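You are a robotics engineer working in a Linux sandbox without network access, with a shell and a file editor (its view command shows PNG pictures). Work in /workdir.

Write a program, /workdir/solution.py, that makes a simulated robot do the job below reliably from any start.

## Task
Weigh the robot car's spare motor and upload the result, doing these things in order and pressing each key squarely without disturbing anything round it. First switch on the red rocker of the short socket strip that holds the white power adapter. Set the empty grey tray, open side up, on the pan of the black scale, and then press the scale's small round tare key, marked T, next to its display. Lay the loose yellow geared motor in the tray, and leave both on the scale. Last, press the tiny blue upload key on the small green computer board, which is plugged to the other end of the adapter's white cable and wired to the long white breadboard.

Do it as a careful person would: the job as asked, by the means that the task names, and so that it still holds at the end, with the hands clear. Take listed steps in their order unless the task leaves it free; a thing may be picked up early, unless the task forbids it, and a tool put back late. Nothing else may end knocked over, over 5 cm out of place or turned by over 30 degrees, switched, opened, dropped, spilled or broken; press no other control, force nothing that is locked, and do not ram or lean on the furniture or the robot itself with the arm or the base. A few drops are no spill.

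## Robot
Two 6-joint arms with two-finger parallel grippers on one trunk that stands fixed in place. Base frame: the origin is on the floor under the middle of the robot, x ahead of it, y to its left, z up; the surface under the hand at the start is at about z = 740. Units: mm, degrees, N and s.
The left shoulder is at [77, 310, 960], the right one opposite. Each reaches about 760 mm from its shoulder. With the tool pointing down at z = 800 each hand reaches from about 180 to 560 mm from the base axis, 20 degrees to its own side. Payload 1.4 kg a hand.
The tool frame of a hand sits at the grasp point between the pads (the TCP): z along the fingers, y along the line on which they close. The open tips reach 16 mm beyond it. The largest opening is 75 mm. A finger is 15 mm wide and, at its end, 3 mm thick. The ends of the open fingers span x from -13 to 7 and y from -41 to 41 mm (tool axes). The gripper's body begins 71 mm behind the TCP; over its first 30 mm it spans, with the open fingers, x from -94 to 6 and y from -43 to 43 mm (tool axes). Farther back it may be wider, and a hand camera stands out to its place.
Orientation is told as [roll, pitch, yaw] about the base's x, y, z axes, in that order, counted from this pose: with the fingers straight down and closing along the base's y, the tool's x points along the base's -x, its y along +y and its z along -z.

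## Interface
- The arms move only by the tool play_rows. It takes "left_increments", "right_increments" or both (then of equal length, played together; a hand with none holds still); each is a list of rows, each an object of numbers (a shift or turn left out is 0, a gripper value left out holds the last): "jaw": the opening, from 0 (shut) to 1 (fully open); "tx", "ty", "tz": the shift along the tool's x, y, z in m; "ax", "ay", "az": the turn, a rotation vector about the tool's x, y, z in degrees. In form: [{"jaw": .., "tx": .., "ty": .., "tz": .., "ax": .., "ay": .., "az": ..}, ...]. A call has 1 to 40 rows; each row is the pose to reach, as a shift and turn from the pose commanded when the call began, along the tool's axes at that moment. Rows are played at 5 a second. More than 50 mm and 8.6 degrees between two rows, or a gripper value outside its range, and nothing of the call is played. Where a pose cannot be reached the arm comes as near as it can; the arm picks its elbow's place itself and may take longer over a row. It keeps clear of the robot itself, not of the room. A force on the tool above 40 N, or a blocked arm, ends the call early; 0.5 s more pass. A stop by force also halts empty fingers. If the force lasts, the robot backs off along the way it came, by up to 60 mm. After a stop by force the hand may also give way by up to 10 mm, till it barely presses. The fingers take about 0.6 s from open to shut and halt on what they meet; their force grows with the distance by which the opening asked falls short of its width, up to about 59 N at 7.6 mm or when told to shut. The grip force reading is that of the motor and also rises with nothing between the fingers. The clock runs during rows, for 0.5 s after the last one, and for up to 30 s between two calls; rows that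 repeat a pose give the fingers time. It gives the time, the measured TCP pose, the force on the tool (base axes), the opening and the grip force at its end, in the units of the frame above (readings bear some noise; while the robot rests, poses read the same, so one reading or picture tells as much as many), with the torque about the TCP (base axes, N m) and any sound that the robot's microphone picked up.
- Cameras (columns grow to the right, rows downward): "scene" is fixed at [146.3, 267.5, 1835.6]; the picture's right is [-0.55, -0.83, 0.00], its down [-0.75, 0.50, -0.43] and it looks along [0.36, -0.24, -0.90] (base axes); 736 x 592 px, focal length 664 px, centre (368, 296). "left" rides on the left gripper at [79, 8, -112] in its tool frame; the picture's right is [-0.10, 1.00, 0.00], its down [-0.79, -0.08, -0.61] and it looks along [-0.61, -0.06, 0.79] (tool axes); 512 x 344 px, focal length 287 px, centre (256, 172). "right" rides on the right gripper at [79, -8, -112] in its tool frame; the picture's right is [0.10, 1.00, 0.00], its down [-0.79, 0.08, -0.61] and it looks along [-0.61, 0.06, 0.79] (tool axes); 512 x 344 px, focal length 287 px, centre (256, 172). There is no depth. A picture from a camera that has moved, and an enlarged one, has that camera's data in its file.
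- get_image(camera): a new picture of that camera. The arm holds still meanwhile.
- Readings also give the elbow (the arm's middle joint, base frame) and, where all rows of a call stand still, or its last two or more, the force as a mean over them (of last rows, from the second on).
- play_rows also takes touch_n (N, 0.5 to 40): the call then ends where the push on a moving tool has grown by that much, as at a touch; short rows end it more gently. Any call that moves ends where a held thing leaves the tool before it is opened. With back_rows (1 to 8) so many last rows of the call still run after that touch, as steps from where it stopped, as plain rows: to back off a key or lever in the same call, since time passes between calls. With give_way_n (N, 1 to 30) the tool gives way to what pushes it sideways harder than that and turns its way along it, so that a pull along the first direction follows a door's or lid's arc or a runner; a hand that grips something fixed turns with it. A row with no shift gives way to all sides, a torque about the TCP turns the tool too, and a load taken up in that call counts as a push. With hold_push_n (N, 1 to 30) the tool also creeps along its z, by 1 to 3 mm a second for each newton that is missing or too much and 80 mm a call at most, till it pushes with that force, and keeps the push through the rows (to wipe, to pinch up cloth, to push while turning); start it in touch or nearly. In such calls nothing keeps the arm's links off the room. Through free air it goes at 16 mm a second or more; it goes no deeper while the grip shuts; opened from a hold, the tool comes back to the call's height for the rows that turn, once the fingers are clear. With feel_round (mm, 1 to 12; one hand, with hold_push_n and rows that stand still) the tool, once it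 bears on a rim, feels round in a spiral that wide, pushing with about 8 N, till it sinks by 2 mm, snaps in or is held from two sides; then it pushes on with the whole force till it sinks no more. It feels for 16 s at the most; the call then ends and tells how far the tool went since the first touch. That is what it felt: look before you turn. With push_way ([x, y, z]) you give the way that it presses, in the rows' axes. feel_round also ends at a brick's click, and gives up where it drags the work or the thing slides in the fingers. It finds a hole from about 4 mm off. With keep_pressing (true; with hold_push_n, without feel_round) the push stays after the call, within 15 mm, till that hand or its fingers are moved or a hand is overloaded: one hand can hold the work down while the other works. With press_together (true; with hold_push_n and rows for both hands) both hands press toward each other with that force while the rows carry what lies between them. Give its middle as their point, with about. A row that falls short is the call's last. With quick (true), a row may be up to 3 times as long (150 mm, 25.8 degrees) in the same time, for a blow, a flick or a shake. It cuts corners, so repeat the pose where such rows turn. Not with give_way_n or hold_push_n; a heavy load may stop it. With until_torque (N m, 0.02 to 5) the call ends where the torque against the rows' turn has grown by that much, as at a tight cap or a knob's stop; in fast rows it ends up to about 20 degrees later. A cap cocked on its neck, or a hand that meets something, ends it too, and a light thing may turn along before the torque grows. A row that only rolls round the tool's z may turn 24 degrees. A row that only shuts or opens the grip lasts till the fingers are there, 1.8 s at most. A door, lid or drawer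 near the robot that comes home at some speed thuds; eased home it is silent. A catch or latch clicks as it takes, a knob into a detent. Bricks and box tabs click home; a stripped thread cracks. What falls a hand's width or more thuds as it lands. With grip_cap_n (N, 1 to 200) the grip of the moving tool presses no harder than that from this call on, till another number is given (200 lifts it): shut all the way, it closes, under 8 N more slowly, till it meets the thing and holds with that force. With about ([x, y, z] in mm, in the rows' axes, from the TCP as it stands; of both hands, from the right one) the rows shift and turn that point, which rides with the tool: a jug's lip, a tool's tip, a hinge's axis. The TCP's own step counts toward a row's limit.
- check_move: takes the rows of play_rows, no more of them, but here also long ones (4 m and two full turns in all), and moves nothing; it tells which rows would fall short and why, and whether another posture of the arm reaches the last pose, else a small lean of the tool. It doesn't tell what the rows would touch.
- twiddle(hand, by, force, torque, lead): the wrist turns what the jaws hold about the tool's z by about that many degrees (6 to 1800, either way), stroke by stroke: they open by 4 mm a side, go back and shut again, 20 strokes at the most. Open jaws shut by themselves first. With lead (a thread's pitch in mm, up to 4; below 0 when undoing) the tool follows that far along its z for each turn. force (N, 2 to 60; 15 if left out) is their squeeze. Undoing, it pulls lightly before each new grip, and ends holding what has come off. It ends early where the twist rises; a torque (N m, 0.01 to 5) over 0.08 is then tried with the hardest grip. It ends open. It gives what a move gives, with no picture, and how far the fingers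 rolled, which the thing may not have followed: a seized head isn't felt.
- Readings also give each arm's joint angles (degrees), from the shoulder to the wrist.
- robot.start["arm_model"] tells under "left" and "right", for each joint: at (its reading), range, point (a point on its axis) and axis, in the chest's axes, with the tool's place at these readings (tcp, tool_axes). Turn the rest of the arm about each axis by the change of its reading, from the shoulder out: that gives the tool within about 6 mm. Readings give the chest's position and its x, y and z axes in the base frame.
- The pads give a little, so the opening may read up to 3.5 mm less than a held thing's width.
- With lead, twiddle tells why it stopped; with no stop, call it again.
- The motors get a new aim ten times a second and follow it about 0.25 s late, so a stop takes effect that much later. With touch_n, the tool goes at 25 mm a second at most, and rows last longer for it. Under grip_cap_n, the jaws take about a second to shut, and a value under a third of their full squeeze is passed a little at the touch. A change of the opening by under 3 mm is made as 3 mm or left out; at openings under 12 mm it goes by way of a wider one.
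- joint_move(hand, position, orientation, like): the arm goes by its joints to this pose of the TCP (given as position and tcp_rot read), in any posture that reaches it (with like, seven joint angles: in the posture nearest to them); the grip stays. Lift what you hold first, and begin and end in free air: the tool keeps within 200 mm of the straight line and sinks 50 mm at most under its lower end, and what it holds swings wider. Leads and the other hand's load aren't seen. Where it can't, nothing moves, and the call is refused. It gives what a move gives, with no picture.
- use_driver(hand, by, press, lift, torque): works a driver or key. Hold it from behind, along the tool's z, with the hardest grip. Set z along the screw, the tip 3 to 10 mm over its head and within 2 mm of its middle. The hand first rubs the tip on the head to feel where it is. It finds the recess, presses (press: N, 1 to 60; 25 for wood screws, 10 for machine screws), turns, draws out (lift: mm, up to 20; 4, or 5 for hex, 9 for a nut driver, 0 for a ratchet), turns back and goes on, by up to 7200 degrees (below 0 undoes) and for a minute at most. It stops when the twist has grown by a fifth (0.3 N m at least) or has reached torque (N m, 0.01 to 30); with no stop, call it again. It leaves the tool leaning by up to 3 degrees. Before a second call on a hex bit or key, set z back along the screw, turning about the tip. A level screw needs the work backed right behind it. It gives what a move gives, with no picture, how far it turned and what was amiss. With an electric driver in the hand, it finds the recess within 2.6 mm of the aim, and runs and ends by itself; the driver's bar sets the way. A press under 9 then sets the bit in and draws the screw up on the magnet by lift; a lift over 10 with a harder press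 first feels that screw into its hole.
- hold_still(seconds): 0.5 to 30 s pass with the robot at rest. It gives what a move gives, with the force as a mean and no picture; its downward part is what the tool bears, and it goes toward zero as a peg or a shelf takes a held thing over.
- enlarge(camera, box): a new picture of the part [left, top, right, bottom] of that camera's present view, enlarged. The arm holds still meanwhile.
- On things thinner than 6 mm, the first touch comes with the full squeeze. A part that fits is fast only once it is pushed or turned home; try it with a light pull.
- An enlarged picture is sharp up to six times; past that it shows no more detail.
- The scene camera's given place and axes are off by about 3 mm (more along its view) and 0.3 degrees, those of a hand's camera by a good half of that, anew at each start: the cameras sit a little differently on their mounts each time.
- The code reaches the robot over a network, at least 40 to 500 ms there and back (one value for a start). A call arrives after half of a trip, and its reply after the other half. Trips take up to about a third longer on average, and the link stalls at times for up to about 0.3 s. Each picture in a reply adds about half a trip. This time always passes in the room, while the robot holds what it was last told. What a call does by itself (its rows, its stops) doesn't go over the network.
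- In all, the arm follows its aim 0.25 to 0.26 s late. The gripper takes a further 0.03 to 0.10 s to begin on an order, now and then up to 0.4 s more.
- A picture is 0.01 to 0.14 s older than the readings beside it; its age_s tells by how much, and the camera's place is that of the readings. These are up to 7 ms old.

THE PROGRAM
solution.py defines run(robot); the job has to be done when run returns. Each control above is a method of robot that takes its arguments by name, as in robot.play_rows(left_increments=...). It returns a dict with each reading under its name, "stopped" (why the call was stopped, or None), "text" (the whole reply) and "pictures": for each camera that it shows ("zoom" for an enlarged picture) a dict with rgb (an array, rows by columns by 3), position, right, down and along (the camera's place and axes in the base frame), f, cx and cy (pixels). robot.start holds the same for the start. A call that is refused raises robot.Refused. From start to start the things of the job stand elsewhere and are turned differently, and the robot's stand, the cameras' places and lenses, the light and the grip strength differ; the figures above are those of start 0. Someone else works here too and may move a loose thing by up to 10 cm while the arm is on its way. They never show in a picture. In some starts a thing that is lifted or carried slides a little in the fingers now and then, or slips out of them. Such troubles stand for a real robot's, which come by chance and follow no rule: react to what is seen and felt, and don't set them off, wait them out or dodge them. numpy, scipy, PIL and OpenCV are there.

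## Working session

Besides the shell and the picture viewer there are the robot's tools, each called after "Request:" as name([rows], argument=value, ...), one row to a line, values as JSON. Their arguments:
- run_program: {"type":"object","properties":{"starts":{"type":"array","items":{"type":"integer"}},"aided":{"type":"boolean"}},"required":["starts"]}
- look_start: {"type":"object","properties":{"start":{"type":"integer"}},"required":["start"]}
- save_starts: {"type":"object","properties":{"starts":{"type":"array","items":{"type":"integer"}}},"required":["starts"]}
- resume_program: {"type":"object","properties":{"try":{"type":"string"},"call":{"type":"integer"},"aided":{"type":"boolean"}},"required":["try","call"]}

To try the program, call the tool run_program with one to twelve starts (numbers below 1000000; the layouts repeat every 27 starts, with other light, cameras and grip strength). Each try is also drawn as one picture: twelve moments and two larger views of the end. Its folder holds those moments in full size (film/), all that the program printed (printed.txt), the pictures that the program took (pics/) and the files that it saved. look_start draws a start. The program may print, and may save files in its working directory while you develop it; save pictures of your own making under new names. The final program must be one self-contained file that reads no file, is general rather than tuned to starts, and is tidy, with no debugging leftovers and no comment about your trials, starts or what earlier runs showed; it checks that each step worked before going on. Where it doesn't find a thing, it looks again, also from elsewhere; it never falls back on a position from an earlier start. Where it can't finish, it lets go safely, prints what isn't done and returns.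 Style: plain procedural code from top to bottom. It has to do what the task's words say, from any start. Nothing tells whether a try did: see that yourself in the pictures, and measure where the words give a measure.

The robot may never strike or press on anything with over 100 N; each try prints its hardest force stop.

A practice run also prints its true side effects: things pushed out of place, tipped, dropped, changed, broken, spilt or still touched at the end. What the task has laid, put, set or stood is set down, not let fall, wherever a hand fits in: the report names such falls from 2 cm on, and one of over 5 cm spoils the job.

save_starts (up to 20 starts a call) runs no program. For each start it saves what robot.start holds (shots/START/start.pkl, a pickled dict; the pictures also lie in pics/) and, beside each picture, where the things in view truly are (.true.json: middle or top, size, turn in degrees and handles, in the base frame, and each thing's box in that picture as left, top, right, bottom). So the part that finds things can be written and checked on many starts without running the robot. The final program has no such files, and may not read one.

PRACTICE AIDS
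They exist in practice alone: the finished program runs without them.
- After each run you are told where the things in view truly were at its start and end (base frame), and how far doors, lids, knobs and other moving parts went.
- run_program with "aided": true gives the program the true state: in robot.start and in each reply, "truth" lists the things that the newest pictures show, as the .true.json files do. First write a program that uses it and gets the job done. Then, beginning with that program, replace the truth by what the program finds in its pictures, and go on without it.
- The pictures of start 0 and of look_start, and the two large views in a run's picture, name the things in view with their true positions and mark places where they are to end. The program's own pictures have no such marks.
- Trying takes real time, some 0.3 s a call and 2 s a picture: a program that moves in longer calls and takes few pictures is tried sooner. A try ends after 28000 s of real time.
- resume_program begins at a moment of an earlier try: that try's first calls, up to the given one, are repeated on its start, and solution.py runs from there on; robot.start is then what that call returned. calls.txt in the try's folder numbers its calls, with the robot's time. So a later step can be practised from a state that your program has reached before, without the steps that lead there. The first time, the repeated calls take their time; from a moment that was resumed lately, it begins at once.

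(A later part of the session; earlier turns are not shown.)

```bash
cd /workdir && cat src/d_arm.py
```

```text
# ---------------------------------------------------------------- the arms
# A pose is a frame at the fingers' end.  arm['error'] is the shift and the turn that make the pose as read
# into the pose as last seen against the things.

def forward(arm, joints):
    """The TCP's frame at these joint angles, and a point on and the direction of each joint's axis."""
    model, axes, origin, points, spins = arm['model'], np.eye(3), CHEST, [], []
    for index, angle in zip(JOINTS, joints):
        points.append(origin + axes @ model['point'][index])
        spins.append(axes @ model['axis'][index])
        axes = axes @ turn(model['axis'][index], angle - model['at'][index])
        origin = points[-1] - axes @ model['point'][index]
    return (origin + axes @ model['tcp'], axes @ np.transpose(model['tool_axes'])), np.array(points), np.array(spins)


def shoulder(arm):
    return CHEST + arm['model']['point'][0]


def heading(arm, place):
    return bearing(place - shoulder(arm))


def inverse(arm, tcp, seed=None):
    """The joint angles for a frame of the TCP, elbow up, or None."""
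    low, high = np.array(arm['model']['range'])[JOINTS].T
    low[2] = 18
    if seed is None:
        pan = heading(arm, tcp[0])
        roll = wrap(bearing(-tcp[1][:, 0]) - pan)
        pan_sign, roll_sign = (np.sign(arm['model']['axis'][index][2]) for index in (0, 6))
        seed = [pan * pan_sign, 45, 70, 60, 90, roll * roll_sign]
    joints = np.clip(seed, low, high)
    for _ in range(40):
        (origin, axes), points, spins = forward(arm, joints)
        error = np.r_[tcp[0] - origin, 200 * np.radians(rotation_vector(tcp[1] @ axes.T))]
        if np.linalg.norm(error) < 0.005:
            return joints
        jacobian = np.c_[np.cross(spins, origin - points), 200 * spins].T
        step = np.degrees(np.linalg.solve(jacobian.T @ jacobian + 4 * np.eye(6), jacobian.T @ error))
        joints = np.clip(joints + step * min(1.0, 15 / np.abs(step).max()), low, high)
    return None


def tcp_for(arm, pose):
    shift, twist = arm['error']
    axes = rotation(-twist) @ pose[1]
    return pose[0] - shift - axes @ arm['tip'], axes


def pose_of(arm):
    shift, twist = arm['error']
    return from_frame(arm['tcp'], arm['tip']) + shift, rotation(twist) @ arm['tcp'][1]


def reach(arm, pose, seed=None):
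    joints = inverse(arm, tcp_for(arm, pose), seed)
    if joints is None:
        raise Trouble('a place is out of the %s arm\'s reach' % arm['hand'])
    return joints


def posture(arm, pose, bend=36):
    """Joint angles for a pose with the wrist off its stops and the elbow bent by more than an angle, or None.

    The straighter the elbow, the more the arm shakes and the falser it reads.
    """
    joints = inverse(arm, tcp_for(arm, pose))
    return joints if joints is not None and joints[2] > bend and abs(joints[3]) < 85 and abs(joints[5]) < 112 else None


def read(arm, reply):
    hand = arm['hand']
    axes = Rotation.from_euler('xyz', reply[hand + '_tcp_rot'], degrees=True).as_matrix() @ DOWN
    arm['tcp'] = (np.array(reply[hand + '_position']), axes)
    joints = np.array(reply[hand + '_joint angles'])[JOINTS]
    exact = inverse(arm, arm['tcp'], joints)
    arm.update(joints=joints if exact is None else exact, opening=reply[hand + '_opening'], reply=reply)


def make_arm(robot, hand):
    arm = dict(robot=robot, hand=hand, model=robot.start['arm_model'][hand], tip=TIP, white=np.ones(3),
               error=np.zeros((2, 3)), calibrated=False, holding=False)
    read(arm, robot.start)
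    pic = robot.start['pictures'][hand]
    arm['lens'] = {name: pic[name] @ arm['tcp'][1] for name in ('right', 'down', 'along')}
    arm['lens'].update({name: pic[name] for name in ('f', 'cx', 'cy')}, position=into_frame(arm['tcp'], pic['position']))
    arm['aim'] = arm['joints']
    return arm


def arrive(arm, reply, aim):
    read(arm, reply)
    arm['aim'] = arm['joints'] if reply['stopped'] else aim
    if reply['stopped']:
        raise Trouble('the %s arm was stopped: %s' % (arm['hand'], reply['stopped']))


def play(arm, aims, jaw=None):
    """Play one row for each set of joint angles."""
    start, rows = forward(arm, arm['aim'])[0], []
    for aim in aims:
        origin, axes = forward(arm, aim)[0]
        numbers = np.r_[into_frame(start, origin) / 1000, rotation_vector(start[1].T @ axes)]
        rows.append(dict(zip(('tx', 'ty', 'tz', 'ax', 'ay', 'az'), numbers.tolist())))
        if jaw is not None:
            rows[-1]['jaw'] = float(jaw) / 75
    arrive(arm, arm['robot'].play_rows(**{arm['hand'] + '_increments': rows}), aims[-1])


def follow(arm, path, jaw=None):
    """Go through joint angles, the aim of each joint leading it by as much as its friction holds it back."""
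    before, lead, aims = arm['joints'], arm['aim'] - arm['joints'], []
    low, high = np.minimum(lead, -PLAY), np.maximum(lead, PLAY)
    for joints in path:
        lead = np.clip(lead + 6 * (joints - before), low, high)
        aims.append(joints + lead)
        before = joints
    for first in range(0, len(aims), 40):
        play(arm, aims[first:first + 40], jaw)


def line(start, end, step):
    """Frames from one to another, easing in and out, at most about a step apart."""
    spin = rotation_vector(end[1] @ start[1].T)
    count = int(1.6 * max(np.linalg.norm(end[0] - start[0]) / step, np.linalg.norm(spin) / min(6, step / 4))) + 1
    shares = (1 - np.cos(np.linspace(0, np.pi, count + 1)[1:])) / 2
    return [(start[0] + share * (end[0] - start[0]), rotation(share * spin) @ start[1]) for share in shares]


def glide(arm, pose, step=25.0, jaw=None):
    """Move the fingers' end straight to a pose."""
    path = [arm['joints']]
    for between in line(pose_of(arm), pose, step):
        path.append(reach(arm, between, path[-1]))
    follow(arm, path[1:], jaw)


def levers(arm, joints):
    """How the fingers' end moves with each joint, in mm a degree."""
    tcp, points, spins = forward(arm, joints)
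    return np.radians(np.cross(spins, from_frame(tcp, arm['tip']) - points))


def creep(arm, place, step):
    """A step down the plumb line through a place.  The wrist alone makes the sideways part: the big joints stick."""
    tip, axes = pose_of(arm)
    joints = reach(arm, (tip - step * UP, axes), arm['joints'])
    joints[3:5] += np.linalg.solve(levers(arm, joints)[3:5, :2].T, 0.7 * (place - tip)[:2])
    follow(arm, [(arm['joints'] + joints) / 2, joints])


def swing(arm, place, step):
    """A step down by the shoulder alone, once the wrist has put the fingers' end on the arc that leads to a place.

    Friction keeps the other joints still, so this is more exact than creeping.
    """
    for nudge in range(8):
        way, ways = place - pose_of(arm)[0], levers(arm, arm['joints'])
        turns = np.linalg.solve(ways[[1, 3, 4]].T, way)
        miss = np.linalg.norm((way - ways[1] * way[2] / ways[1, 2])[:2])
        if way[2] > -4.5 or miss < max(0.5 + 0.05 * nudge, -way[2] / 12):
            break
        follow(arm, [arm['joints'] + np.r_[0, 0, 0, 0.7 * turns[1:], 0]])
    drop = np.eye(6)[1] * -step / ways[1, 2]
    follow(arm, [arm['joints'] + drop / 2, arm['joints'] + drop])


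def lower(arm, place, lowest, stepper=creep):
    """Step down toward a place and on, till a thing holds the hand up or clicks (True) or it is at its lowest."""
    short, free_lead = 0.0, arm['aim'] - arm['joints']
    while short < 5.0 and not heard(arm, 'click'):
        height = pose_of(arm)[0][2]
        if height < lowest + 1:
            return False
        step = np.clip((height - place[2]) / 3, 2.0, 6.0)
        stepper(arm, place, step)
        short = max(0.0, short + 0.75 * min(step, 3.0) - (height - pose_of(arm)[0][2]))
        if short == 0:
            free_lead = arm['aim'] - arm['joints']
    arm['touch'] = arm['joints'] + free_lead
    return True


def heard(arm, sound):
    return any(line.startswith('heard') and sound in line for line in arm['reply']['text'].splitlines())


def set_jaw(arm, opening):
    play(arm, [arm['aim']] * 2, opening)


def rest(arm, seconds):
    read(arm, arm['robot'].hold_still(seconds=seconds))


def travel(arm, pose):
    """Swing by the joints to a pose high above the table."""
    joints = reach(arm, pose)
    origin, axes = forward(arm, joints)[0]
    angles = Rotation.from_matrix(axes @ DOWN).as_euler('xyz', degrees=True)
    reply = arm['robot'].joint_move(hand=arm['hand'], position=origin.tolist(), orientation=angles.tolist(),
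                                    like=np.insert(joints, 2, 0).tolist())
    arrive(arm, reply, joints)


def raised(arm, pose, height):
    """A pose this far above another, drawn back toward the shoulder and leant outward as far as the arm needs."""
    inward = unit((shoulder(arm) - pose[0]) * [1, 1, 0])
    for effort in range(24):
        for lean in range(min(effort, 8) + 1):
            above = (pose[0] + height * UP + 12 * (effort - lean) * inward, turn(np.cross(UP, inward), 4 * lean) @ pose[1])
            joints = inverse(arm, tcp_for(arm, above))
            if joints is not None and joints[2] > 46 and joints[3] < 83:
                return above
    raise Trouble('a place is out of the %s arm\'s reach' % arm['hand'])


def aloft(arm, pose):
    return raised(arm, pose, max(0.0, TABLE_Z + 175 - pose[0][2]))


def withdraw(arm):
    """Lift the hand clear of everything on the table, at first straight up."""
    tip, axes = pose_of(arm)
    if tip[2] < TABLE_Z + 60:
        glide(arm, raised(arm, (tip, axes), TABLE_Z + 75 - tip[2]), 12.0)
    if tip[2] < TABLE_Z + 150:
        glide(arm, aloft(arm, (tip, axes)))


def go_over(arm, pose):
    withdraw(arm)
    travel(arm, aloft(arm, pose))


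def park(arm):
    """Put the arm out to its side, out of the scene camera's way."""
    place = np.array([270.0, SIDE[arm['hand']] * 450, 1000])
    if np.linalg.norm(arm['tcp'][0] - place) > 60:
        withdraw(arm)
        travel(arm, (place + arm['error'][0], rotation(arm['error'][1]) @ DOWN))


def nearest(arms, place):
    return min(arms, key=lambda arm: np.linalg.norm(shoulder(arm) - place))


# ---------------------------------------------------------------- looking

def zoom(robot, camera, view, centre, radius):
    """An enlarged picture of a ball's worth of a camera's view."""
    size = 2 * np.array([view['cx'], view['cy']])
    half = size / size[1] * view['f'] * radius / ((centre - view['position']) @ view['along'])
    half = np.clip(half, size / 12, size / 2)
    middle = np.clip(project(view, centre), half, size - half)
    box = np.round(np.r_[middle - half, middle + half]).astype(int)
    return dict(robot.enlarge(camera=camera, box=box.tolist())['pictures']['zoom'])


def hand_picture(arm, centre=None, radius=None):
    """A picture from the hand, enlarged round a place if one is given, its camera set right by the arm's error."""
    robot, pose = arm['robot'], pose_of(arm)
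    view = dict(arm['lens'], position=from_frame(pose, arm['lens']['position'] - arm['tip']))
    view.update({name: pose[1] @ view[name] for name in ('right', 'down', 'along')})
    if centre is None:
        pic = dict(robot.get_image(camera=arm['hand'])['pictures'][arm['hand']])
    else:
        pic = zoom(robot, arm['hand'], view, centre, radius)
    shift, twist = arm['error'][0], rotation(arm['error'][1])
    pic.update({name: twist @ pic[name] for name in ('right', 'down', 'along')})
    pic['position'] = pose[0] + twist @ (pic['position'] + shift - pose[0])
    pic.update(colour=(pic['rgb'] / arm['white']).astype(np.float32), opening=arm['opening'], slack=(25.0, 6.0),
               owner=arm)
    return pic


def sight(arm, frame, fit, middle=None, radius=None):
    """Look at a thing whose frame is known and set the arm's error by it.

    fit(pic, frame) finds the frame in a picture of a ball, whose middle is given in that frame.
    Returns how far this moves the estimate of the fingers' end, or None if the thing isn't there.
    """
    rest(arm, 0.7)
    seen = fit(hand_picture(arm, None if middle is None else from_frame(frame, middle), radius), frame)
    if seen is None:
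        return None
    tip, fix = pose_of(arm)[0], frame[1] @ seen[1].T
    change = from_frame(frame, into_frame(seen, tip)) - tip
    error = np.array([arm['error'][0] + change, rotation_vector(fix @ rotation(arm['error'][1]))])
    if np.linalg.norm(error[0]) > 55 or np.linalg.norm(error[1]) > 14:
        return None
    arm['error'] = error
    return np.linalg.norm(change)


def calibrate(arm, spots):
    """Over bare table, learn the hand camera's white and where it sees the fingers' end."""
    for spot in spots:
        axes = turn(UP, heading(arm, spot)) @ DOWN
        pose = (spot + 75 * UP + 45 * axes[:, 0], axes)
        if posture(arm, pose) is None:
            continue
        go_over(arm, pose)
        glide(arm, pose, jaw=45)
        rest(arm, 0.6)
        corners = [from_frame(arm['tcp'], (CORNER + [0, arm['opening'] / 2, 0]) * [1, side, 1]) for side in (1, -1)]
        pic = hand_picture(arm, np.mean(corners, 0), 24)
        rays = [fit_fingertip(pic, corner, arm['tcp'][1][:, 1]) for corner in corners]
        if rays[0] is not None and rays[1] is not None:
            ranges = np.linalg.lstsq(np.c_[rays[0], -rays[1]], corners[0] - corners[1], rcond=None)[0]
            shift = (pic['position'] + ranges @ rays / 2 - np.mean(corners, 0)) @ arm['tcp'][1]
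            if np.linalg.norm(shift) < 12:
                table = np.median(pic['rgb'][:len(pic['rgb']) // 4].reshape(-1, 3), 0)
                arm.update(tip=TIP + shift, white=table / table[1], calibrated=True)
                return
    raise Trouble('the %s hand camera found no bare table to see its fingers against' % arm['hand'])
```

```bash
cd /workdir && cat src/e_press.py src/f_carry.py
```

```text
def scene_picture(scene, centre=None, radius=None):
    """A new picture from the scene camera, enlarged round a place if one is given."""
    if centre is None:
        pic = dict(scene['robot'].get_image(camera='scene')['pictures']['scene'])
    else:
        pic = zoom(scene['robot'], 'scene', scene['view'], centre, radius)
    pic.update(colour=(pic['rgb'] / scene['white']).astype(np.float32), slack=(0.1, 0.1), owner=scene)
    return pic


def enlarged(pic, centre, radius):
    """A closer picture from the camera that took a picture."""
    return (hand_picture if 'opening' in pic else scene_picture)(pic['owner'], centre, radius)


def make_scene(robot):
    view = dict(robot.start['pictures']['scene'])
    view['colour'] = view['rgb'].astype(np.float32)
    colour, _, seen = top_view(view, upright(*BENCH, 0), 250, 4.0)
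    table = np.median(colour[seen & (colour[..., 1] >= np.percentile(colour[seen][:, 1], 65))], 0)
    return dict(robot=robot, view=view, white=table / table[1], scale=None)


def free_room(pic):
    """Places on the table and how far each is from the nearest thing or edge."""
    step = 3.0
    colour, places, seen = top_view(pic, upright(*BENCH, 0), BENCH_HALF, step)
    grey = colour[..., 1]
    bare = seen & (grey > 0.68 * table_level(colour, seen)) & (np.ptp(colour, axis=-1) < 0.1 * grey)
    bare &= np.abs(grey - ndimage.median_filter(grey, 7)) < 0.08 * grey
    return places.reshape(-1, 3), step * ndimage.distance_transform_edt(np.pad(bare, 1))[1:-1, 1:-1].ravel()


def bare_spots(arm, pic):
    """A few wide bare places on the table that are handy for an arm, the best first."""
    places, room = free_room(pic)
    away = np.abs(np.linalg.norm((places - shoulder(arm))[:, :2], axis=1) - 370)
    merit = np.minimum(room, 80) - 0.3 * away - np.maximum(320 - places[:, 0], 0)
    spots = []
    for _ in range(6):
        spots.append(places[merit.argmax()])
        merit[np.linalg.norm(places - spots[-1], axis=1) < 50] = -np.inf
    return spots


# ---------------------------------------------------------------- pressing keys

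def press_axes(arm, key):
    """The steepest tool that reaches a key with ease: leaning away from the shoulder, the long edge of its end level."""
    for tilt in range(0, 58, 2):
        axes = turn(UP, heading(arm, key)) @ turn([0, -1, 0], tilt) @ turn(UP, 90) @ DOWN
        if posture(arm, (key + 20 * UP, axes), 54) is not None:
            return axes
    raise Trouble('a key is out of the %s arm\'s reach' % arm['hand'])


def over(key, axes, height):
    """The pose that holds the lowest edge of the fingers' end this far above a key."""
    return key + height * UP + np.clip(4 * axes[2, 1], -1, 1) * TIP_EDGE * axes[:, 1], axes


def aim_at(arm, frame, spot, fit, middle, radius):
    """Bring the shut fingers over a spot of a thing, till two looks agree on where they are."""
    key = from_frame(frame, spot)
    axes = press_axes(arm, key)
    go_over(arm, over(key, axes, 0))
    margin = 25
    for _ in range(8):
        if posture(arm, (key, axes), 50) is None or posture(arm, (key, axes), 64) is not None:
            axes = press_axes(arm, key)
        hover = key + 9 * unit((key - shoulder(arm)) * [1, 1, 0]) - 4 * axes[:, 0]
        if margin:
            glide(arm, raised(arm, over(hover, axes, 0), 55 + margin / 2.5), jaw=0)
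        else:
            glide(arm, over(hover, axes, 48), 15.0)
            glide(arm, over(hover, axes, 30), 6.0)
        change = sight(arm, frame, fit, middle, radius + margin)
        if change is not None and margin == 0 and change < 5 and np.linalg.norm((pose_of(arm)[0] - hover)[:2]) < 8:
            return
        margin = margin + 25 if change is None else 0
    raise Trouble('the %s hand camera got no steady sight of a key' % arm['hand'])


def push(arm, force):
    """Press ever harder, up to a force and to one step past a key's click; tells whether one was heard.

    Each soft joint is wound up by its share of the force, so that the fingers don't skid.
    """
    wind = np.degrees(levers(arm, arm['joints'])) @ force / STIFFNESS / 6
    clicked = heard(arm, 'click')
    for _ in range(6):
        play(arm, [arm['aim'] + wind / 2, arm['aim'] + wind])
        if clicked:
            break
        clicked = heard(arm, 'click')
    return clicked


def press(arm, key, force):
    """Press the key that the fingers are over and lift them off it the way they came.

    Tells whether it clicked as it was pressed, and whether it did as it was let up.
    """
    place = over(key, pose_of(arm)[1], 0)[0]
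    if not lower(arm, place, key[2] - 6, swing):
        arm['touch'], down = arm['aim'], False
    else:
        down = push(arm, force)
    rise = np.eye(6)[1] * 40 / levers(arm, arm['joints'])[1, 2]
    play(arm, [(arm['aim'] + arm['touch']) / 2] + [arm['touch'] + share * rise for share in np.linspace(0, 1, 6)])
    return down, heard(arm, 'click')


# ---------------------------------------------------------------- moving things
# A hold is the hand's pose in the frame of the thing that it grips.

def held_pose(frame, hold, height=0.0):
    return from_frame(frame, hold[0]) + height * UP, frame[1] @ hold[1]


def holds_at(place, yaw, pitches, leans):
    """Holds that close across a direction, either way round, pitched along it and leaning across it; with costs.

    A positive pitch brings the wide side of the fingers down toward the table, a negative one the camera.
    """
    return [(max(-pitch / 12, (pitch / 12) ** 2) + abs(lean) / 2.5,
             (place + abs(lean) / 6 * UP, turn(UP, yaw + side) @ rotation([lean, 0, 0]) @ rotation([0, pitch, 0]) @ DOWN))
            for side in (0, 180) for pitch in pitches for lean in leans]


def finger_cost(pic, level, pose, sides, opening):
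    """A cost for poses at which a finger would come down close to some other thing."""
    spots = [[x, side * (opening / 2 + y), 0] for side in sides for x in (-12, 0, 12) for y in (2, 12)]
    colour = colour_at(pic, (pose[0] + 8 * UP, pose[1]), spots)
    return 6 * np.mean((colour[:, 1] < 0.45 * level) | (yellowness(colour) > 0.3))


def usable(arm, pose, bend):
    """Whether the arm reaches a pose and the hand keeps off the robot's stand there, both truly and as it is read."""
    bulk = np.vstack([from_frame(pose, BULK), from_frame(tcp_for(arm, pose), BULK + TIP)])
    return not np.any((bulk[:, 0] < STAND_X) & (bulk[:, 2] < STAND_Z)) and posture(arm, pose, bend) is not None


def carry_frames(start, goal, spin, clearance, shares):
    """A thing's frames on the straight way to above a goal, level and at the height that clearance(place) gives."""
    places = start[0] + np.outer(shares, goal[0] - start[0])
    return [upright(*place[:2], clearance(place), bearing(start[1][:, 0]) + share * spin)
            for place, share in zip(places, shares)]


def plan_move(arm, start, holds, goals, clearance):
    """The cheapest hold and goal for which the whole way is usable, and the thing's turn on the way."""
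    options = []
    for hold_cost, hold in holds:
        grasp = held_pose(start, hold)
        if not (usable(arm, grasp, 36) and usable(arm, held_pose(start, hold, 45), 36)):
            continue
        for goal_cost, goal in goals:
            place = held_pose(goal, hold)
            headings = [heading(arm, pose[0]) for pose in (grasp, place)]
            rolls = wrap(np.array([bearing(pose[1][:, 1]) - 90 for pose in (grasp, place)]) - headings)
            rough = headings[1] + rolls[1] - headings[0] - rolls[0]
            spin = rough + wrap(bearing(goal[1][:, 0]) - bearing(start[1][:, 0]) - rough)
            if abs(rolls[1]) < 115:
                options.append((hold_cost + goal_cost + abs(spin) / 150 + (abs(rolls[0]) > 100), hold, goal, spin))
    for bend in (46, 36):
        for _, hold, goal, spin in sorted(options, key=lambda option: option[0]):
            way = carry_frames(start, goal, spin, clearance, np.linspace(1, 0, 9)) + [goal]
            if all(usable(arm, held_pose(frame, hold), bend) for frame in way):
                return hold, goal, spin
    raise Trouble('the %s arm has no way to take a thing to its place' % arm['hand'])


def viewpoint(axes, centre, distance, slant):
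    """The pose from which the hand camera sees a place at a distance and at an angle to the fingers."""
    return centre - axes @ (LENS - TIP + distance * turn([0, -1, 0], slant)[:, 2]), axes


def approach(arm, view, jaw, frame, fit, middle, radius):
    """Look at a thing from a viewpoint, or from farther back, till a look agrees with what was known before."""
    axes, centre, distance, slant = view
    go_over(arm, viewpoint(*view))
    misses = 0
    for _ in range(5):
        glide(arm, raised(arm, viewpoint(axes, centre, distance + 35 * misses, slant), 0), jaw=jaw)
        change = sight(arm, frame, fit, middle, radius + 30 * misses)
        if change is not None and change < 5:
            return True
        misses += change is None
        if misses > 2:
            break
    return False


def sight_scale(arm, scale):
    """Set the arm's error near the pan by a look at the display."""
    axes = turn(UP, heading(arm, scale[0]) + 70) @ DOWN
    if not approach(arm, (axes, scale[0], 215, 18), 0, scale, refit_scale, np.zeros(3), 55):
        raise Trouble('the %s hand camera did not find the scale\'s display' % arm['hand'])
    arm['error at scale'] = arm['error']


def grip(arm, grasp, opening, least, most):
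    """Come down round a thing and shut the fingers on a width between two bounds."""
    glide(arm, (grasp[0] + 45 * UP, grasp[1]), 18.0, opening)
    glide(arm, (grasp[0] + 28 * UP, grasp[1]), 8.0)
    if lower(arm, grasp[0], grasp[0][2]):
        play(arm, [arm['touch']])
        if pose_of(arm)[0][2] > grasp[0][2] + 8:
            raise Trouble('the fingers came down on something')
    arm['holding'] = True
    set_jaw(arm, 0)
    if not least < arm['opening'] < most:
        set_jaw(arm, opening)
        arm['holding'] = False
        raise Trouble('the fingers did not shut on what was expected')


def carry(arm, start, hold, goal, spin, clearance):
    """Lift what the hand holds and take it to above a goal on the scale."""
    count = int(max(np.linalg.norm(goal[0] - start[0]) / 9, abs(spin) / 3.5)) + 2
    shares = (1 - np.cos(np.linspace(0, np.pi, count + 1))) / 2
    frames, first_error = carry_frames(start, goal, spin, clearance, shares), arm['error']
    for _ in range(2):
        glide(arm, held_pose(frames[0], hold), 8.0)
    path = [arm['joints']]
    for share, frame in zip(shares[1:], frames[1:]):
        arm['error'] = first_error + share * (arm['error at scale'] - first_error)
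        path.append(reach(arm, held_pose(frame, hold), path[-1]))
    for first in range(1, len(path), 12):
        follow(arm, path[first:first + 12])


def set_down(arm, place):
    """Lower what the hand holds till it stands, let go of it and lift the fingers straight out."""
    if lower(arm, place, min(place[2] - 25, TABLE_Z)):
        play(arm, [arm['touch']] * 2)
    for opening in arm['opening'] + np.array([6, 18]):
        set_jaw(arm, min(opening, 75))
    arm['holding'] = False
    glide(arm, (pose_of(arm)[0] + 40 * UP, pose_of(arm)[1]), 8.0)


def let_go(arm):
    """Set down whatever the hand may still hold, right where it is."""
    if arm['holding']:
        rest(arm, 1.0)
        if arm['opening'] > 0.7:
            set_down(arm, pose_of(arm)[0])
        arm['holding'] = False


def move_tray(arm, pic, tray, scale):
    """Take the tray by a wall and set it on the pan, its long side along the scale's front."""
    level, holds = table_level(*top_view(pic, tray, 250, 5.0)[::2]), []
    for wall, yaw in ((TRAY[0] / 2, 0), (TRAY[1] / 2, 90), (TRAY[0] / 2, 180), (TRAY[1] / 2, 270)):
        for aside in (0, 20, -20):
            for cost, hold in holds_at(turn(UP, yaw) @ [wall - WALL / 2, aside, 6], yaw + 90, range(-24, 13, 12), [0]):
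                outer = np.sign(hold[1][:, 1] @ turn(UP, yaw)[:, 0])
                holds.append((cost + abs(aside) / 8 + finger_cost(pic, level, held_pose(tray, hold), [outer], 30), hold))
    goals = [(abs(askew) / 8, (from_frame(scale, PAN), scale[1] @ turn(UP, yaw + askew)))
             for yaw in (0, 180) for askew in (0, 10, -10, 20, -20)]

    def clearance(place):
        return SCALE_Z + 18

    sight_scale(arm, scale)
    hold, goal, spin = plan_move(arm, tray, holds, goals, clearance)
    grasp = held_pose(tray, hold)
    if tray[0][2] > TABLE_Z:
        go_over(arm, grasp)
    else:
        centre = tray[0] + 0.7 * grasp[1][:, 1] * ((grasp[0] - tray[0]) @ grasp[1][:, 1])
        if not approach(arm, (grasp[1], centre, 290, 27), 30, tray, refit_tray, 11 * UP, 200):
            raise Trouble('the tray is not where it was seen')
    grip(arm, grasp, 30, 0.7, 6)
    carry(arm, tray, hold, goal, spin, clearance)
    set_down(arm, held_pose(goal, hold)[0])


def move_motor(arm, pic, motor, tray):
    """Take the motor by its gearbox and lay it in the tray or, if no one hold serves for that, at a handier place."""
    level = table_level(*top_view(pic, motor, 250, 5.0)[::2])
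    holds = [(cost + finger_cost(pic, level, held_pose(motor, hold), [1, -1], 40), hold)
             for cost, hold in holds_at(MOTOR_HOLD, 0, range(-36, 25, 12), (0, 12, -12))]
    inward = tray[1][:, 0] * np.sign((shoulder(arm) - tray[0]) @ tray[1][:, 0])
    goals = [(shift / 30, upright(*(tray[0] + shift * inward + 2 * UP), yaw))
             for shift in (0, 12, 22) for yaw in range(0, 360, 15)]
    halfway = bare_spots(arm, pic)[0]
    goals += [(12, upright(*halfway, yaw)) for yaw in range(0, 360, 30)]

    def clearance(place):
        beyond = np.max(np.abs(into_frame(tray, place)[:2]) - TRAY[:2] / 2)
        return np.interp(beyond, [45, 85], [tray[0][2] + TRAY[2] + 16, SCALE_Z + 14])

    arm['error'] = arm['error at scale']
    hold, goal, spin = plan_move(arm, motor, holds, goals, clearance)
    grasp = held_pose(motor, hold)
    if not approach(arm, (grasp[1], motor[0], 205, 26), 40, motor, refit_motor, 11 * UP, 55):
        raise Trouble('the motor is not where it was seen')
    grip(arm, grasp, 40, 14, 24)
    carry(arm, motor, hold, goal, spin, clearance)
    set_down(arm, held_pose(goal, hold)[0])


def refit_rocker(pic, frame):
    return fit_rocker(pic, frame[0])[0]


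def refit_scale(pic, frame):
    return fit_scale(pic, frame[0], (90, 90))


def refit_board(pic, frame):
    return fit_board(pic, from_frame(frame, RINGS.mean(0)))


def refit_tray(pic, frame):
    rough = match_tray(pic, frame[0], (160, 160), bearing(frame[1][:, 0]) + np.arange(-12, 13, 3))
    return rough and fit_tray(dict(pic, slack=(15.0, 4.0)), rough)


def refit_motor(pic, frame):
    for rough in motor_candidates(pic, frame[0], (70, 70)):
        return fit_motor(dict(pic, slack=(10.0, 1.5)), rough)
    return None
```

```bash
cd /workdir && cat src/z_run.py dev/log.py dev/lg.sh dev/pv.py dev/ed.py
```

```text
# ---------------------------------------------------------------- the job
# Each find_ function looks round a centre in a picture and gives a thing's frame, or None.

def find_rocker(scene, pic, centre, half):
    for rough in rocker_candidates(pic, centre, half)[:4]:
        frame = refit_rocker(enlarged(pic, rough[0], 60), rough)
        if frame is not None:
            return frame
    return None


def find_scale(scene, pic, centre, half):
    return fit_scale(pic, centre, half)


def find_board(scene, pic, centre, half):
    for near in [near for near in board_candidates(pic, centre, half) if off_scale(scene['scale'], near).any()][:6]:
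        frame = fit_board(enlarged(pic, near, 85), near)
        if frame is not None:
            return frame
    return None


def find_tray(scene, pic, centre, half):
    """The tray stands on the table or on the scale, or leans from one to the other."""
    if pic['owner'] is scene:
        pic = hide_scale(pic, scene['bare'], scene['scale'])
    tray = match_tray(pic, centre, half)
    if tray is None:
        return None
    way = off_scale(scene['scale'], tray[0])
    gap = np.linalg.norm(way)
    if gap == 0:
        return match_tray(pic, np.r_[tray[0][:2], SCALE_Z], (130, 130))
    extent = np.abs(way @ tray[1])[:2] @ TRAY[:2] / 2 / gap
    if gap > extent:
        return tray
    slope = (SCALE_Z - TABLE_Z) / (gap + extent)
    tray = match_tray(pic, tray[0] + slope * extent * UP, (130, 130))
    return tray and (tray[0], turn(np.cross(UP, way), np.degrees(slope)) @ tray[1])


def find_motor(scene, pic, centre, half):
    for motor in motor_candidates(pic, centre, half):
        if not off_scale(scene['scale'], motor[0]).any():
            centre = np.r_[motor[0][:2], SCALE_Z + 2]
            return next(iter(motor_candidates(enlarged(pic, centre, 90), centre, (80, 80))), None)
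        return motor
    return None


def ready(arms, pic, place):
    """The arm for a place, with its camera set up."""
    arm = nearest(arms, place)
    if not arm['calibrated']:
        calibrate(arm, bare_spots(arm, pic))
    return arm


def search(arms, pic, name, find, centre, half):
    """A thing's frame.  If the scene picture doesn't show it, the hands look over the table place by place."""
    scene = pic['owner']
    frame = find(scene, pic, centre, half)
    lookouts = [centre + [x * half[0], y * half[1], 0] for y in (-0.6, -0.2, 0.2, 0.6) for x in (-0.5, 0.0, 0.5)]
    while frame is None and lookouts:
        place = lookouts.pop(0)
        arm = ready(arms, pic, place)
        for other in arms:
            if other is not arm:
                park(other)
        go_over(arm, viewpoint(turn(UP, heading(arm, place)) @ DOWN, place, 340, 22))
        set_jaw(arm, 75)
        rest(arm, 0.7)
        frame = find(scene, hand_picture(arm), place, (170, 170))
    for arm in arms:
        park(arm)
    if frame is None:
        raise Trouble('the %s was not found' % name)
    return frame


def switch_on(arms, pic):
    rocker = search(arms, pic, 'red rocker', find_rocker, BENCH, BENCH_HALF)
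    arm = ready(arms, pic, rocker[0])
    aim_at(arm, rocker, ROCKER_SPOT, refit_rocker, np.zeros(3), 20)
    clicked = press(arm, from_frame(rocker, ROCKER_SPOT), 2.5 * rocker[1][:, 0] - 8 * UP)[0]
    rest(arm, 0.6)
    seen, is_on = fit_rocker(hand_picture(arm, rocker[0], 25), rocker[0])
    return clicked if seen is None else is_on


def tare(arm, scene):
    scale = scene['scale']
    aim_at(arm, scale, TARE_KEY, refit_scale, np.array([12.0, 0, 0]), 42)
    clicked = press(arm, from_frame(scale, TARE_KEY), -8 * UP)[0]
    park(arm)
    return clicked and shows_zero(scene_picture(scene, scale[0], 50), scale)


def upload(arms, pic):
    board = search(arms, pic, 'computer board', find_board, BENCH, BENCH_HALF)
    arm = ready(arms, pic, board[0])
    aim_at(arm, board, UPLOAD_KEY, refit_board, RINGS.mean(0), 48)
    return all(press(arm, from_frame(board, UPLOAD_KEY), -8 * UP))


def next_step(arms, scene, done):
    """See how things stand and try the first step that doesn't hold, noting in done which do; False if all do."""
    pic = scene_picture(scene)
    scale = search(arms, pic, 'scale', find_scale, BENCH, BENCH_HALF)
    if scene['scale'] is None or np.linalg.norm(scale[0] - scene['scale'][0]) > 8:
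        scene.update(scale=scale, bare=pic)
    if not done['power']:
        done['power'] = switch_on(arms, pic)
        return True
    scale = scene['scale']
    tray = search(arms, pic, 'tray', find_tray, WORK, WORK_HALF)
    motor = search(arms, pic, 'motor', find_motor, WORK, WORK_HALF)
    in_tray = np.all(np.abs(into_frame(tray, from_frame(motor, outline(MOTOR_SIZE, 3, 2)[0]))[:, :2]) < TRAY[:2] / 2)
    done['tray'] = np.linalg.norm(tray[0] - from_frame(scale, PAN)) < 18
    done['tare'] &= done['tray'] or in_tray
    done['motor'] = done['tare'] and in_tray
    done['upload'] &= done['tray'] and done['motor']
    if done['upload']:
        return False
    arm = ready(arms, pic, scale[0])
    if not done['tray']:
        move_tray(arm, pic, tray, scale)
    elif not done['tare']:
        done['tare'] = tare(arm, scene)
    elif not done['motor']:
        move_motor(arm, pic, motor, tray)
    elif shows_zero(scene_picture(scene, scale[0], 50), scale):
        raise Trouble('the scale shows no weight')
    else:
        done['upload'] = upload(arms, pic)
    return True


def clear(arms):
    """Empty the hands and put both arms out of the way; tells whether that worked."""
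    try:
        for arm in arms:
            let_go(arm)
            park(arm)
    except (Trouble, arms[0]['robot'].Refused) as trouble:
        print('Trouble:', trouble)
        return False
    return True


def run(robot):
    arms = [make_arm(robot, hand) for hand in SIDE]
    scene = make_scene(robot)
    done = dict.fromkeys(STEPS, False)
    failures, furthest = 0, -1
    while failures < 6:
        try:
            if clear(arms) and not next_step(arms, scene, done):
                print('The motor is weighed and the result uploaded.')
                return
        except (Trouble, robot.Refused) as trouble:
            print('Trouble:', trouble)
        failures = 0 if sum(done.values()) > furthest else failures + 1
        furthest = max(furthest, sum(done.values()))
    clear(arms)
    print('Not done:', '; '.join(words for step, words in STEPS.items() if not done[step]))

# ---- dev logging
import pickle, time as _t
np.set_printoptions(precision=1,suppress=True,linewidth=220)
LOG=open('log.txt','w'); REF={'p':np.zeros(3)}; PICS=[]
def log(*a): print(*a,file=LOG); LOG.flush()
_read=read
def read(arm,reply):
    _read(arm,reply); h=arm['hand']
    ex=[l for l in reply['text'].split('\n') if l and not l.startswith(('left','right','chest','time'))]
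    arm['ex']=ex
_play=play
def play(arm,aims,jaw=None):
    import inspect
    try: _play(arm,aims,jaw)
    finally:
        r=arm['reply']; h=arm['hand']
        log('%.1f'%r['time_s'],h[0],'/'.join(f.function for f in inspect.stack()[1:5] if f.function not in('follow','<module>'))[:28],len(aims),pose_of(arm)[0]-REF['p'],'lead',np.array2string(arm['aim']-arm['joints'],precision=2),'F',np.array(r[h+'_force']),'o',arm['opening'],' '.join(arm['ex'])[:150])
_sight=sight
def sight(arm,frame,*a):
    c=_sight(arm,frame,*a); log('  sight',None if c is None else round(c,1),'error',arm['error'].ravel(),'tip rel',pose_of(arm)[0]-frame[0]); PICS[-1]['frame']=frame; return c
_pm=plan_move
def plan_move(arm,start,*a):
    t=_t.time(); p=_pm(arm,start,*a); log('  plan',start[0],'%.0f'%bearing(start[1][:,0]),p and ('hold',p[0][0],'y',p[0][1][:,1],'z',p[0][1][:,2],'goal',p[1][0],'%.0f'%bearing(p[1][1][:,0]),'spin %.0f'%p[2]),'%.1fs'%(_t.time()-t)); return p
_hp=hand_picture
def hand_picture(arm,centre=None,radius=None):
    p=_hp(arm,centre,radius); PICS.append({k:v for k,v in p.items() if k not in('colour','owner')}|dict(white=arm['white'],centre=centre,cam=arm['hand'],pose=pose_of(arm))); log('  pic',len(PICS)-1); return p
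_sp=scene_picture
def scene_picture(scene,centre=None,radius=None):
    p=_sp(scene,centre,radius); PICS.append({k:v for k,v in p.items() if k not in('colour','owner')}|dict(white=scene['white'],centre=centre,cam='scene')); log('  scenepic',len(PICS)-1); return p
_lower=lower
def lower(arm,place,lowest,*a):
    REF['p']=place.copy(); log('  lower to',place,'tilt %.0f'%np.degrees(np.arccos(-pose_of(arm)[1][2,2])),'q',arm['joints']); r=_lower(arm,place,lowest,*a); log('  LOWERED',r,pose_of(arm)[0]-place)
    if CONTACT_PICS: hand_picture(arm,place,45)
    return r
CONTACT_PICS=True
_travel=travel
def travel(arm,pose):
    REF['p']=np.zeros(3); _travel(arm,pose); log('%.1f'%arm['reply']['time_s'],arm['hand'][0],'travel',pose_of(arm)[0],arm['joints'],'lead',np.array2string(arm['aim']-arm['joints'],precision=2),' '.join(arm['ex'])[:150])
_search=search
def search(arms,pic,name,*a):
    f=_search(arms,pic,name,*a); log('  FOUND',name,f[0],'%.0f'%bearing(f[1][:,0])); return f
_cal=calibrate
def calibrate(arm,spots):
    _cal(arm,spots); log('  TIP',arm['hand'],arm['tip'])
_ns=next_step
def next_step(arms,scene,done):
    log('STEP',''.join(str(int(v)) for v in done.values()))
    try: return _ns(arms,scene,done)
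    except Exception as e: log('TROUBLE',e); raise
_run=run
def run(robot):
    try: _run(robot)
    finally: pickle.dump(PICS,open('pics.pkl','wb'))
#!/bin/bash
sed 's/glide\///; s/   */ /g; s/array//g; s/\[ /[/g; s/\/run\/run//; s/\/run//; s/lower\/lower/lower/; s/ o 0.0//; s/\/next_step.* \([0-9]* \[\)\(.*lead\)/ \1\2/' /workdir/runs/$1/log.txt | cut -c1-${2:-170}
import pickle,sys,glob,cv2,numpy as np
from util import save
ims=[]
for a in sys.argv[2:]:
    d,idx=a.split(':'); P=pickle.load(open(glob.glob(f'../runs/{d}*/pics.pkl')[0] if '_' not in d else f'../runs/{d}/pics.pkl','rb'))
    for i in idx.split(','):
        im=P[int(i)]['rgb'].copy(); im=cv2.resize(im,(im.shape[1]*344//im.shape[0],344),interpolation=cv2.INTER_AREA); cv2.putText(im,f'{d} {i}',(4,14),0,.5,(255,0,255),1); ims.append(im)
save('a.png',ims,int(sys.argv[1]))
def sub(path, old, new, count=1):
    path='/workdir/src/'+path if '/' not in path else path
    s=open(path).read(); assert old in s, (path, old); open(path,'w').write(s.replace(old,new,count))
def cut(path, a, b, new):
    path='/workdir/src/'+path if '/' not in path else path
    s=open(path).read(); i=s.index(a); j=s.index(b,i) if b else len(s); open(path,'w').write(s[:i]+new+s[j:])
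```

```bash
cd /workdir && ls runs | tail -12; ls runs/024_start16; dev/lg.sh 024_start16 200 | grep -n "STEP\|TROUBLE" ; dev/lg.sh 024_start16 200 | tail -130 | grep -v "pic" | cut -c1-190 | tail -100
```

```text
018_start28
019_start28
020_start28
021_start1
021_start28
021_start3
022_start16
023_start14
024_start1
024_start14
024_start16
024_start28
calls.txt
film
film.png
log.txt
pics
pics.pkl
printed.txt
solution.py
2:STEP 00000
36:STEP 10000
91:STEP 10000
120:STEP 11100
136:TROUBLE the motor is not where it was seen
139:STEP 11100
192:STEP 11100
230:STEP 11110
269:STEP 11110
306:STEP 11110
342:STEP 11111
260.7 r push/press/upload 2 [-2.9 0.4 -5.1] lead [0.07 1.59 0.23 0.95 -0.23 0.11] F [-6.8 -0.8 4.1] 
263.0 r press/upload 7 [5.5 1.1 17.6] lead [0.04 -1.29 0.18 -0.01 -0.05 0.05] F [14.5 0.5 -3.5] 
264.9 r withdraw/park 6 [5.8 0.7 59.5] lead [0.09 -1.48 0.17 -0.18 -0.01 0.08] F [0.5 0.9 -2.5] 
267.1 r withdraw/park 7 [-18.1 2.6 166.1] lead [0.03 -1.02 0.12 -0.18 0.16 0.08] F [10.2 0.8 0.6] 
268.6 r travel [267. -455.3 1003.4] [-30.5 5.7 90.4 84.1 90.3 -30.6] lead [-0.05 -0.31 0.47 -0.31 -0.32 0.05] 
STEP 11110
 FOUND scale [535.4 -160.7 758. ] 0
 FOUND tray [537.5 -57.5 758. ] 8
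 FOUND motor [512.3 -63.6 760. ] -45
 FOUND computer board [689.9 -327.5 744. ] -54
275.7 r travel [684.6 -317.1 917.4] [4. 54.3 46.8 44.4 94.2 -83.7] lead [-0.4 0.49 -0.18 -0.55 0.24 0. ] 
277.9 r aim_at/upload 7 [708.9 -320.9 822.5] lead [-0.21 0.52 0.04 -0.63 0.22 0.07] F [-15.6 -0.9 1.4] 
 sight 2.2 error [-3.8 -2.2 2.8 0.1 -1.3 2.2] tip rel [18.7 8.1 79.2]
281.5 r aim_at/upload 3 [709. -316.9 805.4] lead [-0.07 0.74 0.2 -0.14 -0.1 -0.22] F [-8.2 -0.9 1.2] 
283.5 r aim_at/upload 6 [705.9 -318.3 782.7] lead [-0.16 0.55 0.25 -0.48 -0.21 -0.3 ] F [-11.6 -1.4 2.9] 
 sight 1.3 error [-4.1 -2.2 4.1 -0.7 -1.5 1.9] tip rel [15.6 9. 39.7]
 lower to [698.7 -322.5 756. ] tilt 36 q [3.7 69.1 49. 28.1 94.6 -83.6]
286.7 r swing/lower 1 [8.8 1.1 30. ] lead [-0.09 0.57 0.16 -0.22 0.2 -0.17] F [-1.8 -0.4 1.5] 
287.8 r swing/lower 2 [8.3 1.1 26.1] lead [-0.08 0.62 0.48 -0.3 0.23 -0.19] F [-2.2 0.2 2.3] 
289.0 r swing/lower 2 [6.9 0.2 21.3] lead [-0.02 0.87 0.12 0.04 0.16 -0.2 ] F [7.9 0.3 0.6] 
290.2 r swing/lower 2 [4.7 1.1 16.6] lead [-0.12 1.15 -0.19 0.11 0.13 -0.19] F [-0.6 0.7 1.8] 
291.3 r swing/lower 2 [1.4 0.4 7.9] lead [-0.08 0.96 -0.33 0.03 0.17 -0.18] F [-3.5 0.1 1.8] 
292.3 r swing/lower 1 [3.1 0.5 8.3] lead [-0.11 0.8 -0.16 -0.14 0.11 -0.12] F [-11.8 -0.2 3.1] 
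293.4 r swing/lower 2 [2.8 -0.1 6.6] lead [-0.04 0.77 0.13 -0.35 0.2 -0.21] F [-13.9 0.4 1.5] 
294.4 r swing/lower 1 [1.2 0.5 3.8] lead [-0.05 0.76 -0.32 0.59 -0.02 -0.22] F [-3.1 -0.3 0.9] 
295.6 r swing/lower 2 [0.1 0.8 1.8] lead [-0.08 0.7 -0.07 0.2 -0.03 -0.15] F [-7. -0.7 2.3] 
296.7 r swing/lower 2 [-1.1 0.8 -0.3] lead [-0.11 0.76 -0.16 0.09 -0.09 -0.14] F [-7.2 -1. 1.8] 
297.9 r swing/lower 2 [-1.1 0.8 -0.3] lead [-0.11 0.95 -0.16 0.09 -0.09 -0.14] F [-4.2 -0.9 1.8] 
299.0 r swing/lower 2 [-0.9 1. -0.7] lead [-0.13 1.01 -0.01 0.06 -0.1 -0.16] F [-7.7 0.2 2.5] 
300.2 r swing/lower 2 [-0.9 0.6 -0.8] lead [-0.08 1.2 -0.03 0.09 -0.08 -0.12] F [-3.9 -0.2 1.8] 
301.4 r swing/lower 2 [-0.5 0.8 -1.1] lead [-0.1 1.06 0.6 -0.33 -0.08 -0.15] F [-1.5 -0.2 3.5] heard: click, click
 LOWERED True [-0.5 0.8 -1.1]
302.9 r push/press/upload 2 [-0.3 0.7 -1.8] lead [-0.17 1.76 0.39 1.38 -0.76 0.02] F [7.4 0.4 3.5] 
305.0 r press/upload 7 [5.6 1.7 19.6] lead [-0.21 -1. -0.22 0.01 -0.26 -0.11] F [14.2 0.5 -2.7] 
307.0 r withdraw/park 6 [5.9 0.7 57.6] lead [-0.09 -0.8 -1.22 1.23 -0.2 -0.13] F [1. -0.5 -2.2] 
309.2 r withdraw/park 7 [-18.7 2. 159.7] lead [0.12 -1.18 -0.22 0.29 0.08 0.11] F [8.5 0. -1.1] 
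310.7 r travel [266.1 -453.3 1004.1] [-30.4 5.7 90.6 83.9 90.5 -30.8] lead [-0.18 -0.31 0.26 -0.14 -0.46 0.22] 
STEP 11110
 FOUND scale [535.4 -160.7 758. ] 0
 FOUND tray [540. -57.5 758. ] 8
 FOUND motor [512.4 -63.5 760. ] -45
 FOUND computer board [690.6 -327.4 744. ] -53
316.9 r travel [695.7 -316.8 916. ] [3.6 54.1 49.7 38.3 93.8 -83.9] lead [-0.47 0.85 -1.04 -0.24 0.18 -0.2 ] 
319.1 r aim_at/upload 7 [695.7 -320.9 822. ] lead [-0.24 1.24 -0.47 -0.04 -0.14 0.19] F [-7.9 -0.8 1.4] 
 sight 1.9 error [-2.8 -1.3 3.1 -0.4 -1.1 2.4] tip rel [6.3 7.1 76.8]
322.5 r aim_at/upload 3 [706.4 -318.1 800.2] lead [0.09 1.22 -1.05 0.26 0.37 0.38] F [-8.1 -0.5 1.3] 
324.1 r aim_at/upload 4 [705. -318.7 778. ] lead [-0.04 0.79 -0.28 0.03 0.07 0.28] F [0.3 -0.3 1.4] 
 sight 1.9 error [-3.1 -3.1 2.7 -0.4 -1.1 2.1] tip rel [14. 6.8 33.3]
 lower to [699.4 -322.4 755.9] tilt 35 q [3.6 69.1 50.1 27.1 94.6 -83.2]
327.5 r swing/lower 2 [3.8 1.1 15.7] lead [0.05 0.74 -0.13 -0.01 0.15 0.09] F [1.1 0.5 0.1] 
328.6 r swing/lower 2 [2.2 1.4 9.4] lead [-0.02 0.5 0.16 -0.19 0.08 0.18] F [-7.1 -1. 1.8] 
329.6 r swing/lower 1 [3.2 -0.1 11. ] lead [0.02 0.6 0.05 -0.13 0.11 0.11] F [-4.2 -0.6 1.1] 
330.7 r swing/lower 2 [3.4 0.1 9.7] lead [0.02 0.92 -0.42 0.52 0.14 0.21] F [-2.7 0. 1.4] 
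331.9 r swing/lower 2 [1.9 -0.4 6. ] lead [0.05 0.91 -0.47 0.47 0.12 0.24] F [-5.2 -0.1 1.9] 
333.0 r swing/lower 2 [1. -0.3 3.4] lead [0. 0.64 0.04 -0.01 0.01 0.14] F [-3.7 0. 0.6] 
334.2 r swing/lower 2 [0.7 -0.2 2.6] lead [-0.01 0.84 -0.18 0.19 -0. 0.13] F [-1.4 0. 1.9] 
335.4 r swing/lower 2 [-0.7 -1.3 0.1] lead [0.11 1.07 -0.75 0.53 0.08 0.21] F [9.2 0.9 -0.7] 
336.6 r swing/lower 2 [-2.2 -0.4 -2.1] lead [0.07 1.07 -0.59 0.07 0.26 0.17] F [-7. -0.8 0.7] 
337.8 r swing/lower 2 [-2.7 -0.4 -3. ] lead [0.03 1.29 -0.91 0.33 0.16 0.19] F [-4.9 1.1 3.3] 
338.9 r swing/lower 2 [-2.7 -0.8 -2.9] lead [0.11 1.53 -0.96 0.36 0.28 0.21] F [1.1 -0.3 1.7] 
340.1 r swing/lower 2 [-2.4 -0.6 -3.6] lead [0.03 1.38 -0.43 0.03 0.09 0.24] F [-6.4 -1. 2.9] heard: click
 LOWERED True [-2.4 -0.6 -3.6]
341.6 r push/press/upload 2 [-2.3 -0.4 -4.4] lead [-0. 1.8 0.07 1.02 -0.37 0.3 ] F [2.3 0.4 3.1] 
343.7 r press/upload 7 [3.8 -0.1 13.2] lead [0.01 -1.47 0.19 -0.38 0.08 0.12] F [-1.6 -0.2 -1.6] 
345.9 r withdraw/park 7 [4.4 -0.1 61.8] lead [0.01 -1.14 -0.56 0.42 0.04 0.14] F [-0.3 -0.3 -2.3] 
348.1 r withdraw/park 7 [-19.6 1.1 158.1] lead [0.06 -0.97 -1.21 1.11 0.15 0.36] F [-0.5 0.2 -1.3] 
349.6 r travel [268.1 -454.4 1003. ] [-30.4 5.5 90.6 83.7 90.3 -30.8] lead [-0.18 -0.15 0.25 0.11 -0.34 0.22] 
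STEP 11110
 FOUND scale [535.4 -160.6 758. ] 0
 FOUND tray [537.5 -57.5 758. ] 12
 FOUND motor [512.3 -63.5 760. ] -45
 FOUND computer board [691.6 -327.5 744. ] -53
356.1 r travel [697.3 -316.3 916.9] [3.9 54.1 49.4 38.4 94.4 -83.6] lead [-0.54 0.43 0.02 -0.98 0.08 -0.3 ] 
358.2 r aim_at/upload 7 [712.1 -322.4 824.8] lead [-0.2 0.86 -0.45 -0.27 -0.13 0.11] F [-6.8 1. 0.6] 
 sight 2.2 error [-3.5 -1.1 3.2 -0.4 -1.2 2.4] tip rel [20.1 7.2 81.4]
361.7 r aim_at/upload 3 [709.7 -318.6 803.7] lead [0.12 1.1 -0.32 0.44 0.09 0.19] F [-0.9 -0.1 2. ] 
363.5 r aim_at/upload 5 [705.3 -318.7 777.6] lead [0.08 0.61 -0.05 -0.42 0.11 0.17] F [-5.9 -0.6 1.3] 
 sight 1.5 error [-3.2 -2.5 3.3 -0.5 -1.3 2.2] tip rel [14.1 7.4 33.8]
 lower to [700.3 -322.5 755.9] tilt 35 q [3.4 69.7 48.7 28.2 94.2 -83.4]
366.7 r swing/lower 1 [7.5 -0.1 23.5] lead [0.17 0.38 0.49 -0.61 0.12 0.25] F [6.4 0.6 0.1] 
367.9 r swing/lower 2 [6. 1.5 17.7] lead [-0.01 0.9 -0.28 0.2 0.02 0.23] F [-0.3 0.1 -0.2] 
369.0 r swing/lower 2 [4.9 0.7 14. ] lead [0.08 1.24 -0.59 0.52 0.12 0.15] F [-1. 0.5 2.3] 
370.2 r swing/lower 2 [2.8 1.2 8.1] lead [0.01 0.91 -0.04 -0.1 0.06 0.22] F [-2.6 -0.1 2.3] 
371.2 r swing/lower 1 [2.6 0.8 7.9] lead [0.04 0.93 -0.13 0.05 0.36 0.15] F [-3.9 0.8 2. ] 
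372.3 r swing/lower 2 [1.7 0.2 5.7] lead [0.01 0.95 -0.11 0.02 0.1 0.05] F [1.3 -1.2 0.6] 
373.4 r swing/lower 2 [1.2 0.2 4.4] lead [0.01 1.08 -0.24 0.11 0.11 0.04] F [0.3 -0.3 1.7] 
374.6 r swing/lower 2 [-0.5 0.1 -1.1] lead [0. 0.71 -0.15 0.07 0.08 0.04] F [-5.9 -0.7 2.2] 
375.8 r swing/lower 2 [-0.1 -0.1 -1. ] lead [0.05 0.9 -0.17 0.19 0.18 0.04] F [0.3 0.4 1.7] 
376.9 r swing/lower 2 [-0.1 0. -1.1] lead [0.01 1.04 -0.13 0.18 0.07 0.06] F [-1.7 -1. 2.2] 
378.0 r swing/lower 2 [-0.1 0. -2.2] lead [0.03 1.23 -0.44 0.6 0.16 0.04] F [-5. -0.7 2.2] heard: click
 LOWERED True [-0.1 0. -2.2]
379.6 r push/press/upload 2 [-0.3 -0.8 -3. ] lead [0.1 1.69 0.07 1.47 -0.23 0.18] F [-12. -1. 3.4] 
381.7 r press/upload 7 [6. -0.4 20. ] lead [0.02 -0.8 -0.4 0.04 -0.1 0.09] F [5. 0.7 -1.4] heard: click
383.7 r withdraw/park 6 [4.2 -0.3 54.5] lead [0.01 -0.66 -1.63 1.13 -0.09 0.06] F [-1.1 0.2 -2.6] 
385.9 r withdraw/park 7 [-16.9 0.4 161. ] lead [0.15 -1.04 -0.48 0.38 0.31 0.35] F [-4.8 -1. -3.2] 
387.4 r travel [267.2 -454.1 1002.2] [-30.4 5.7 90.8 83.7 90.7 -30.6] lead [-0.23 -0.37 0.08 0.11 -0.68 -0.03] 
STEP 11111
 FOUND scale [535.4 -160.7 758. ] 0
 FOUND tray [540. -57.5 758. ] 8
 FOUND motor [512.3 -63.5 760. ] -45
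```

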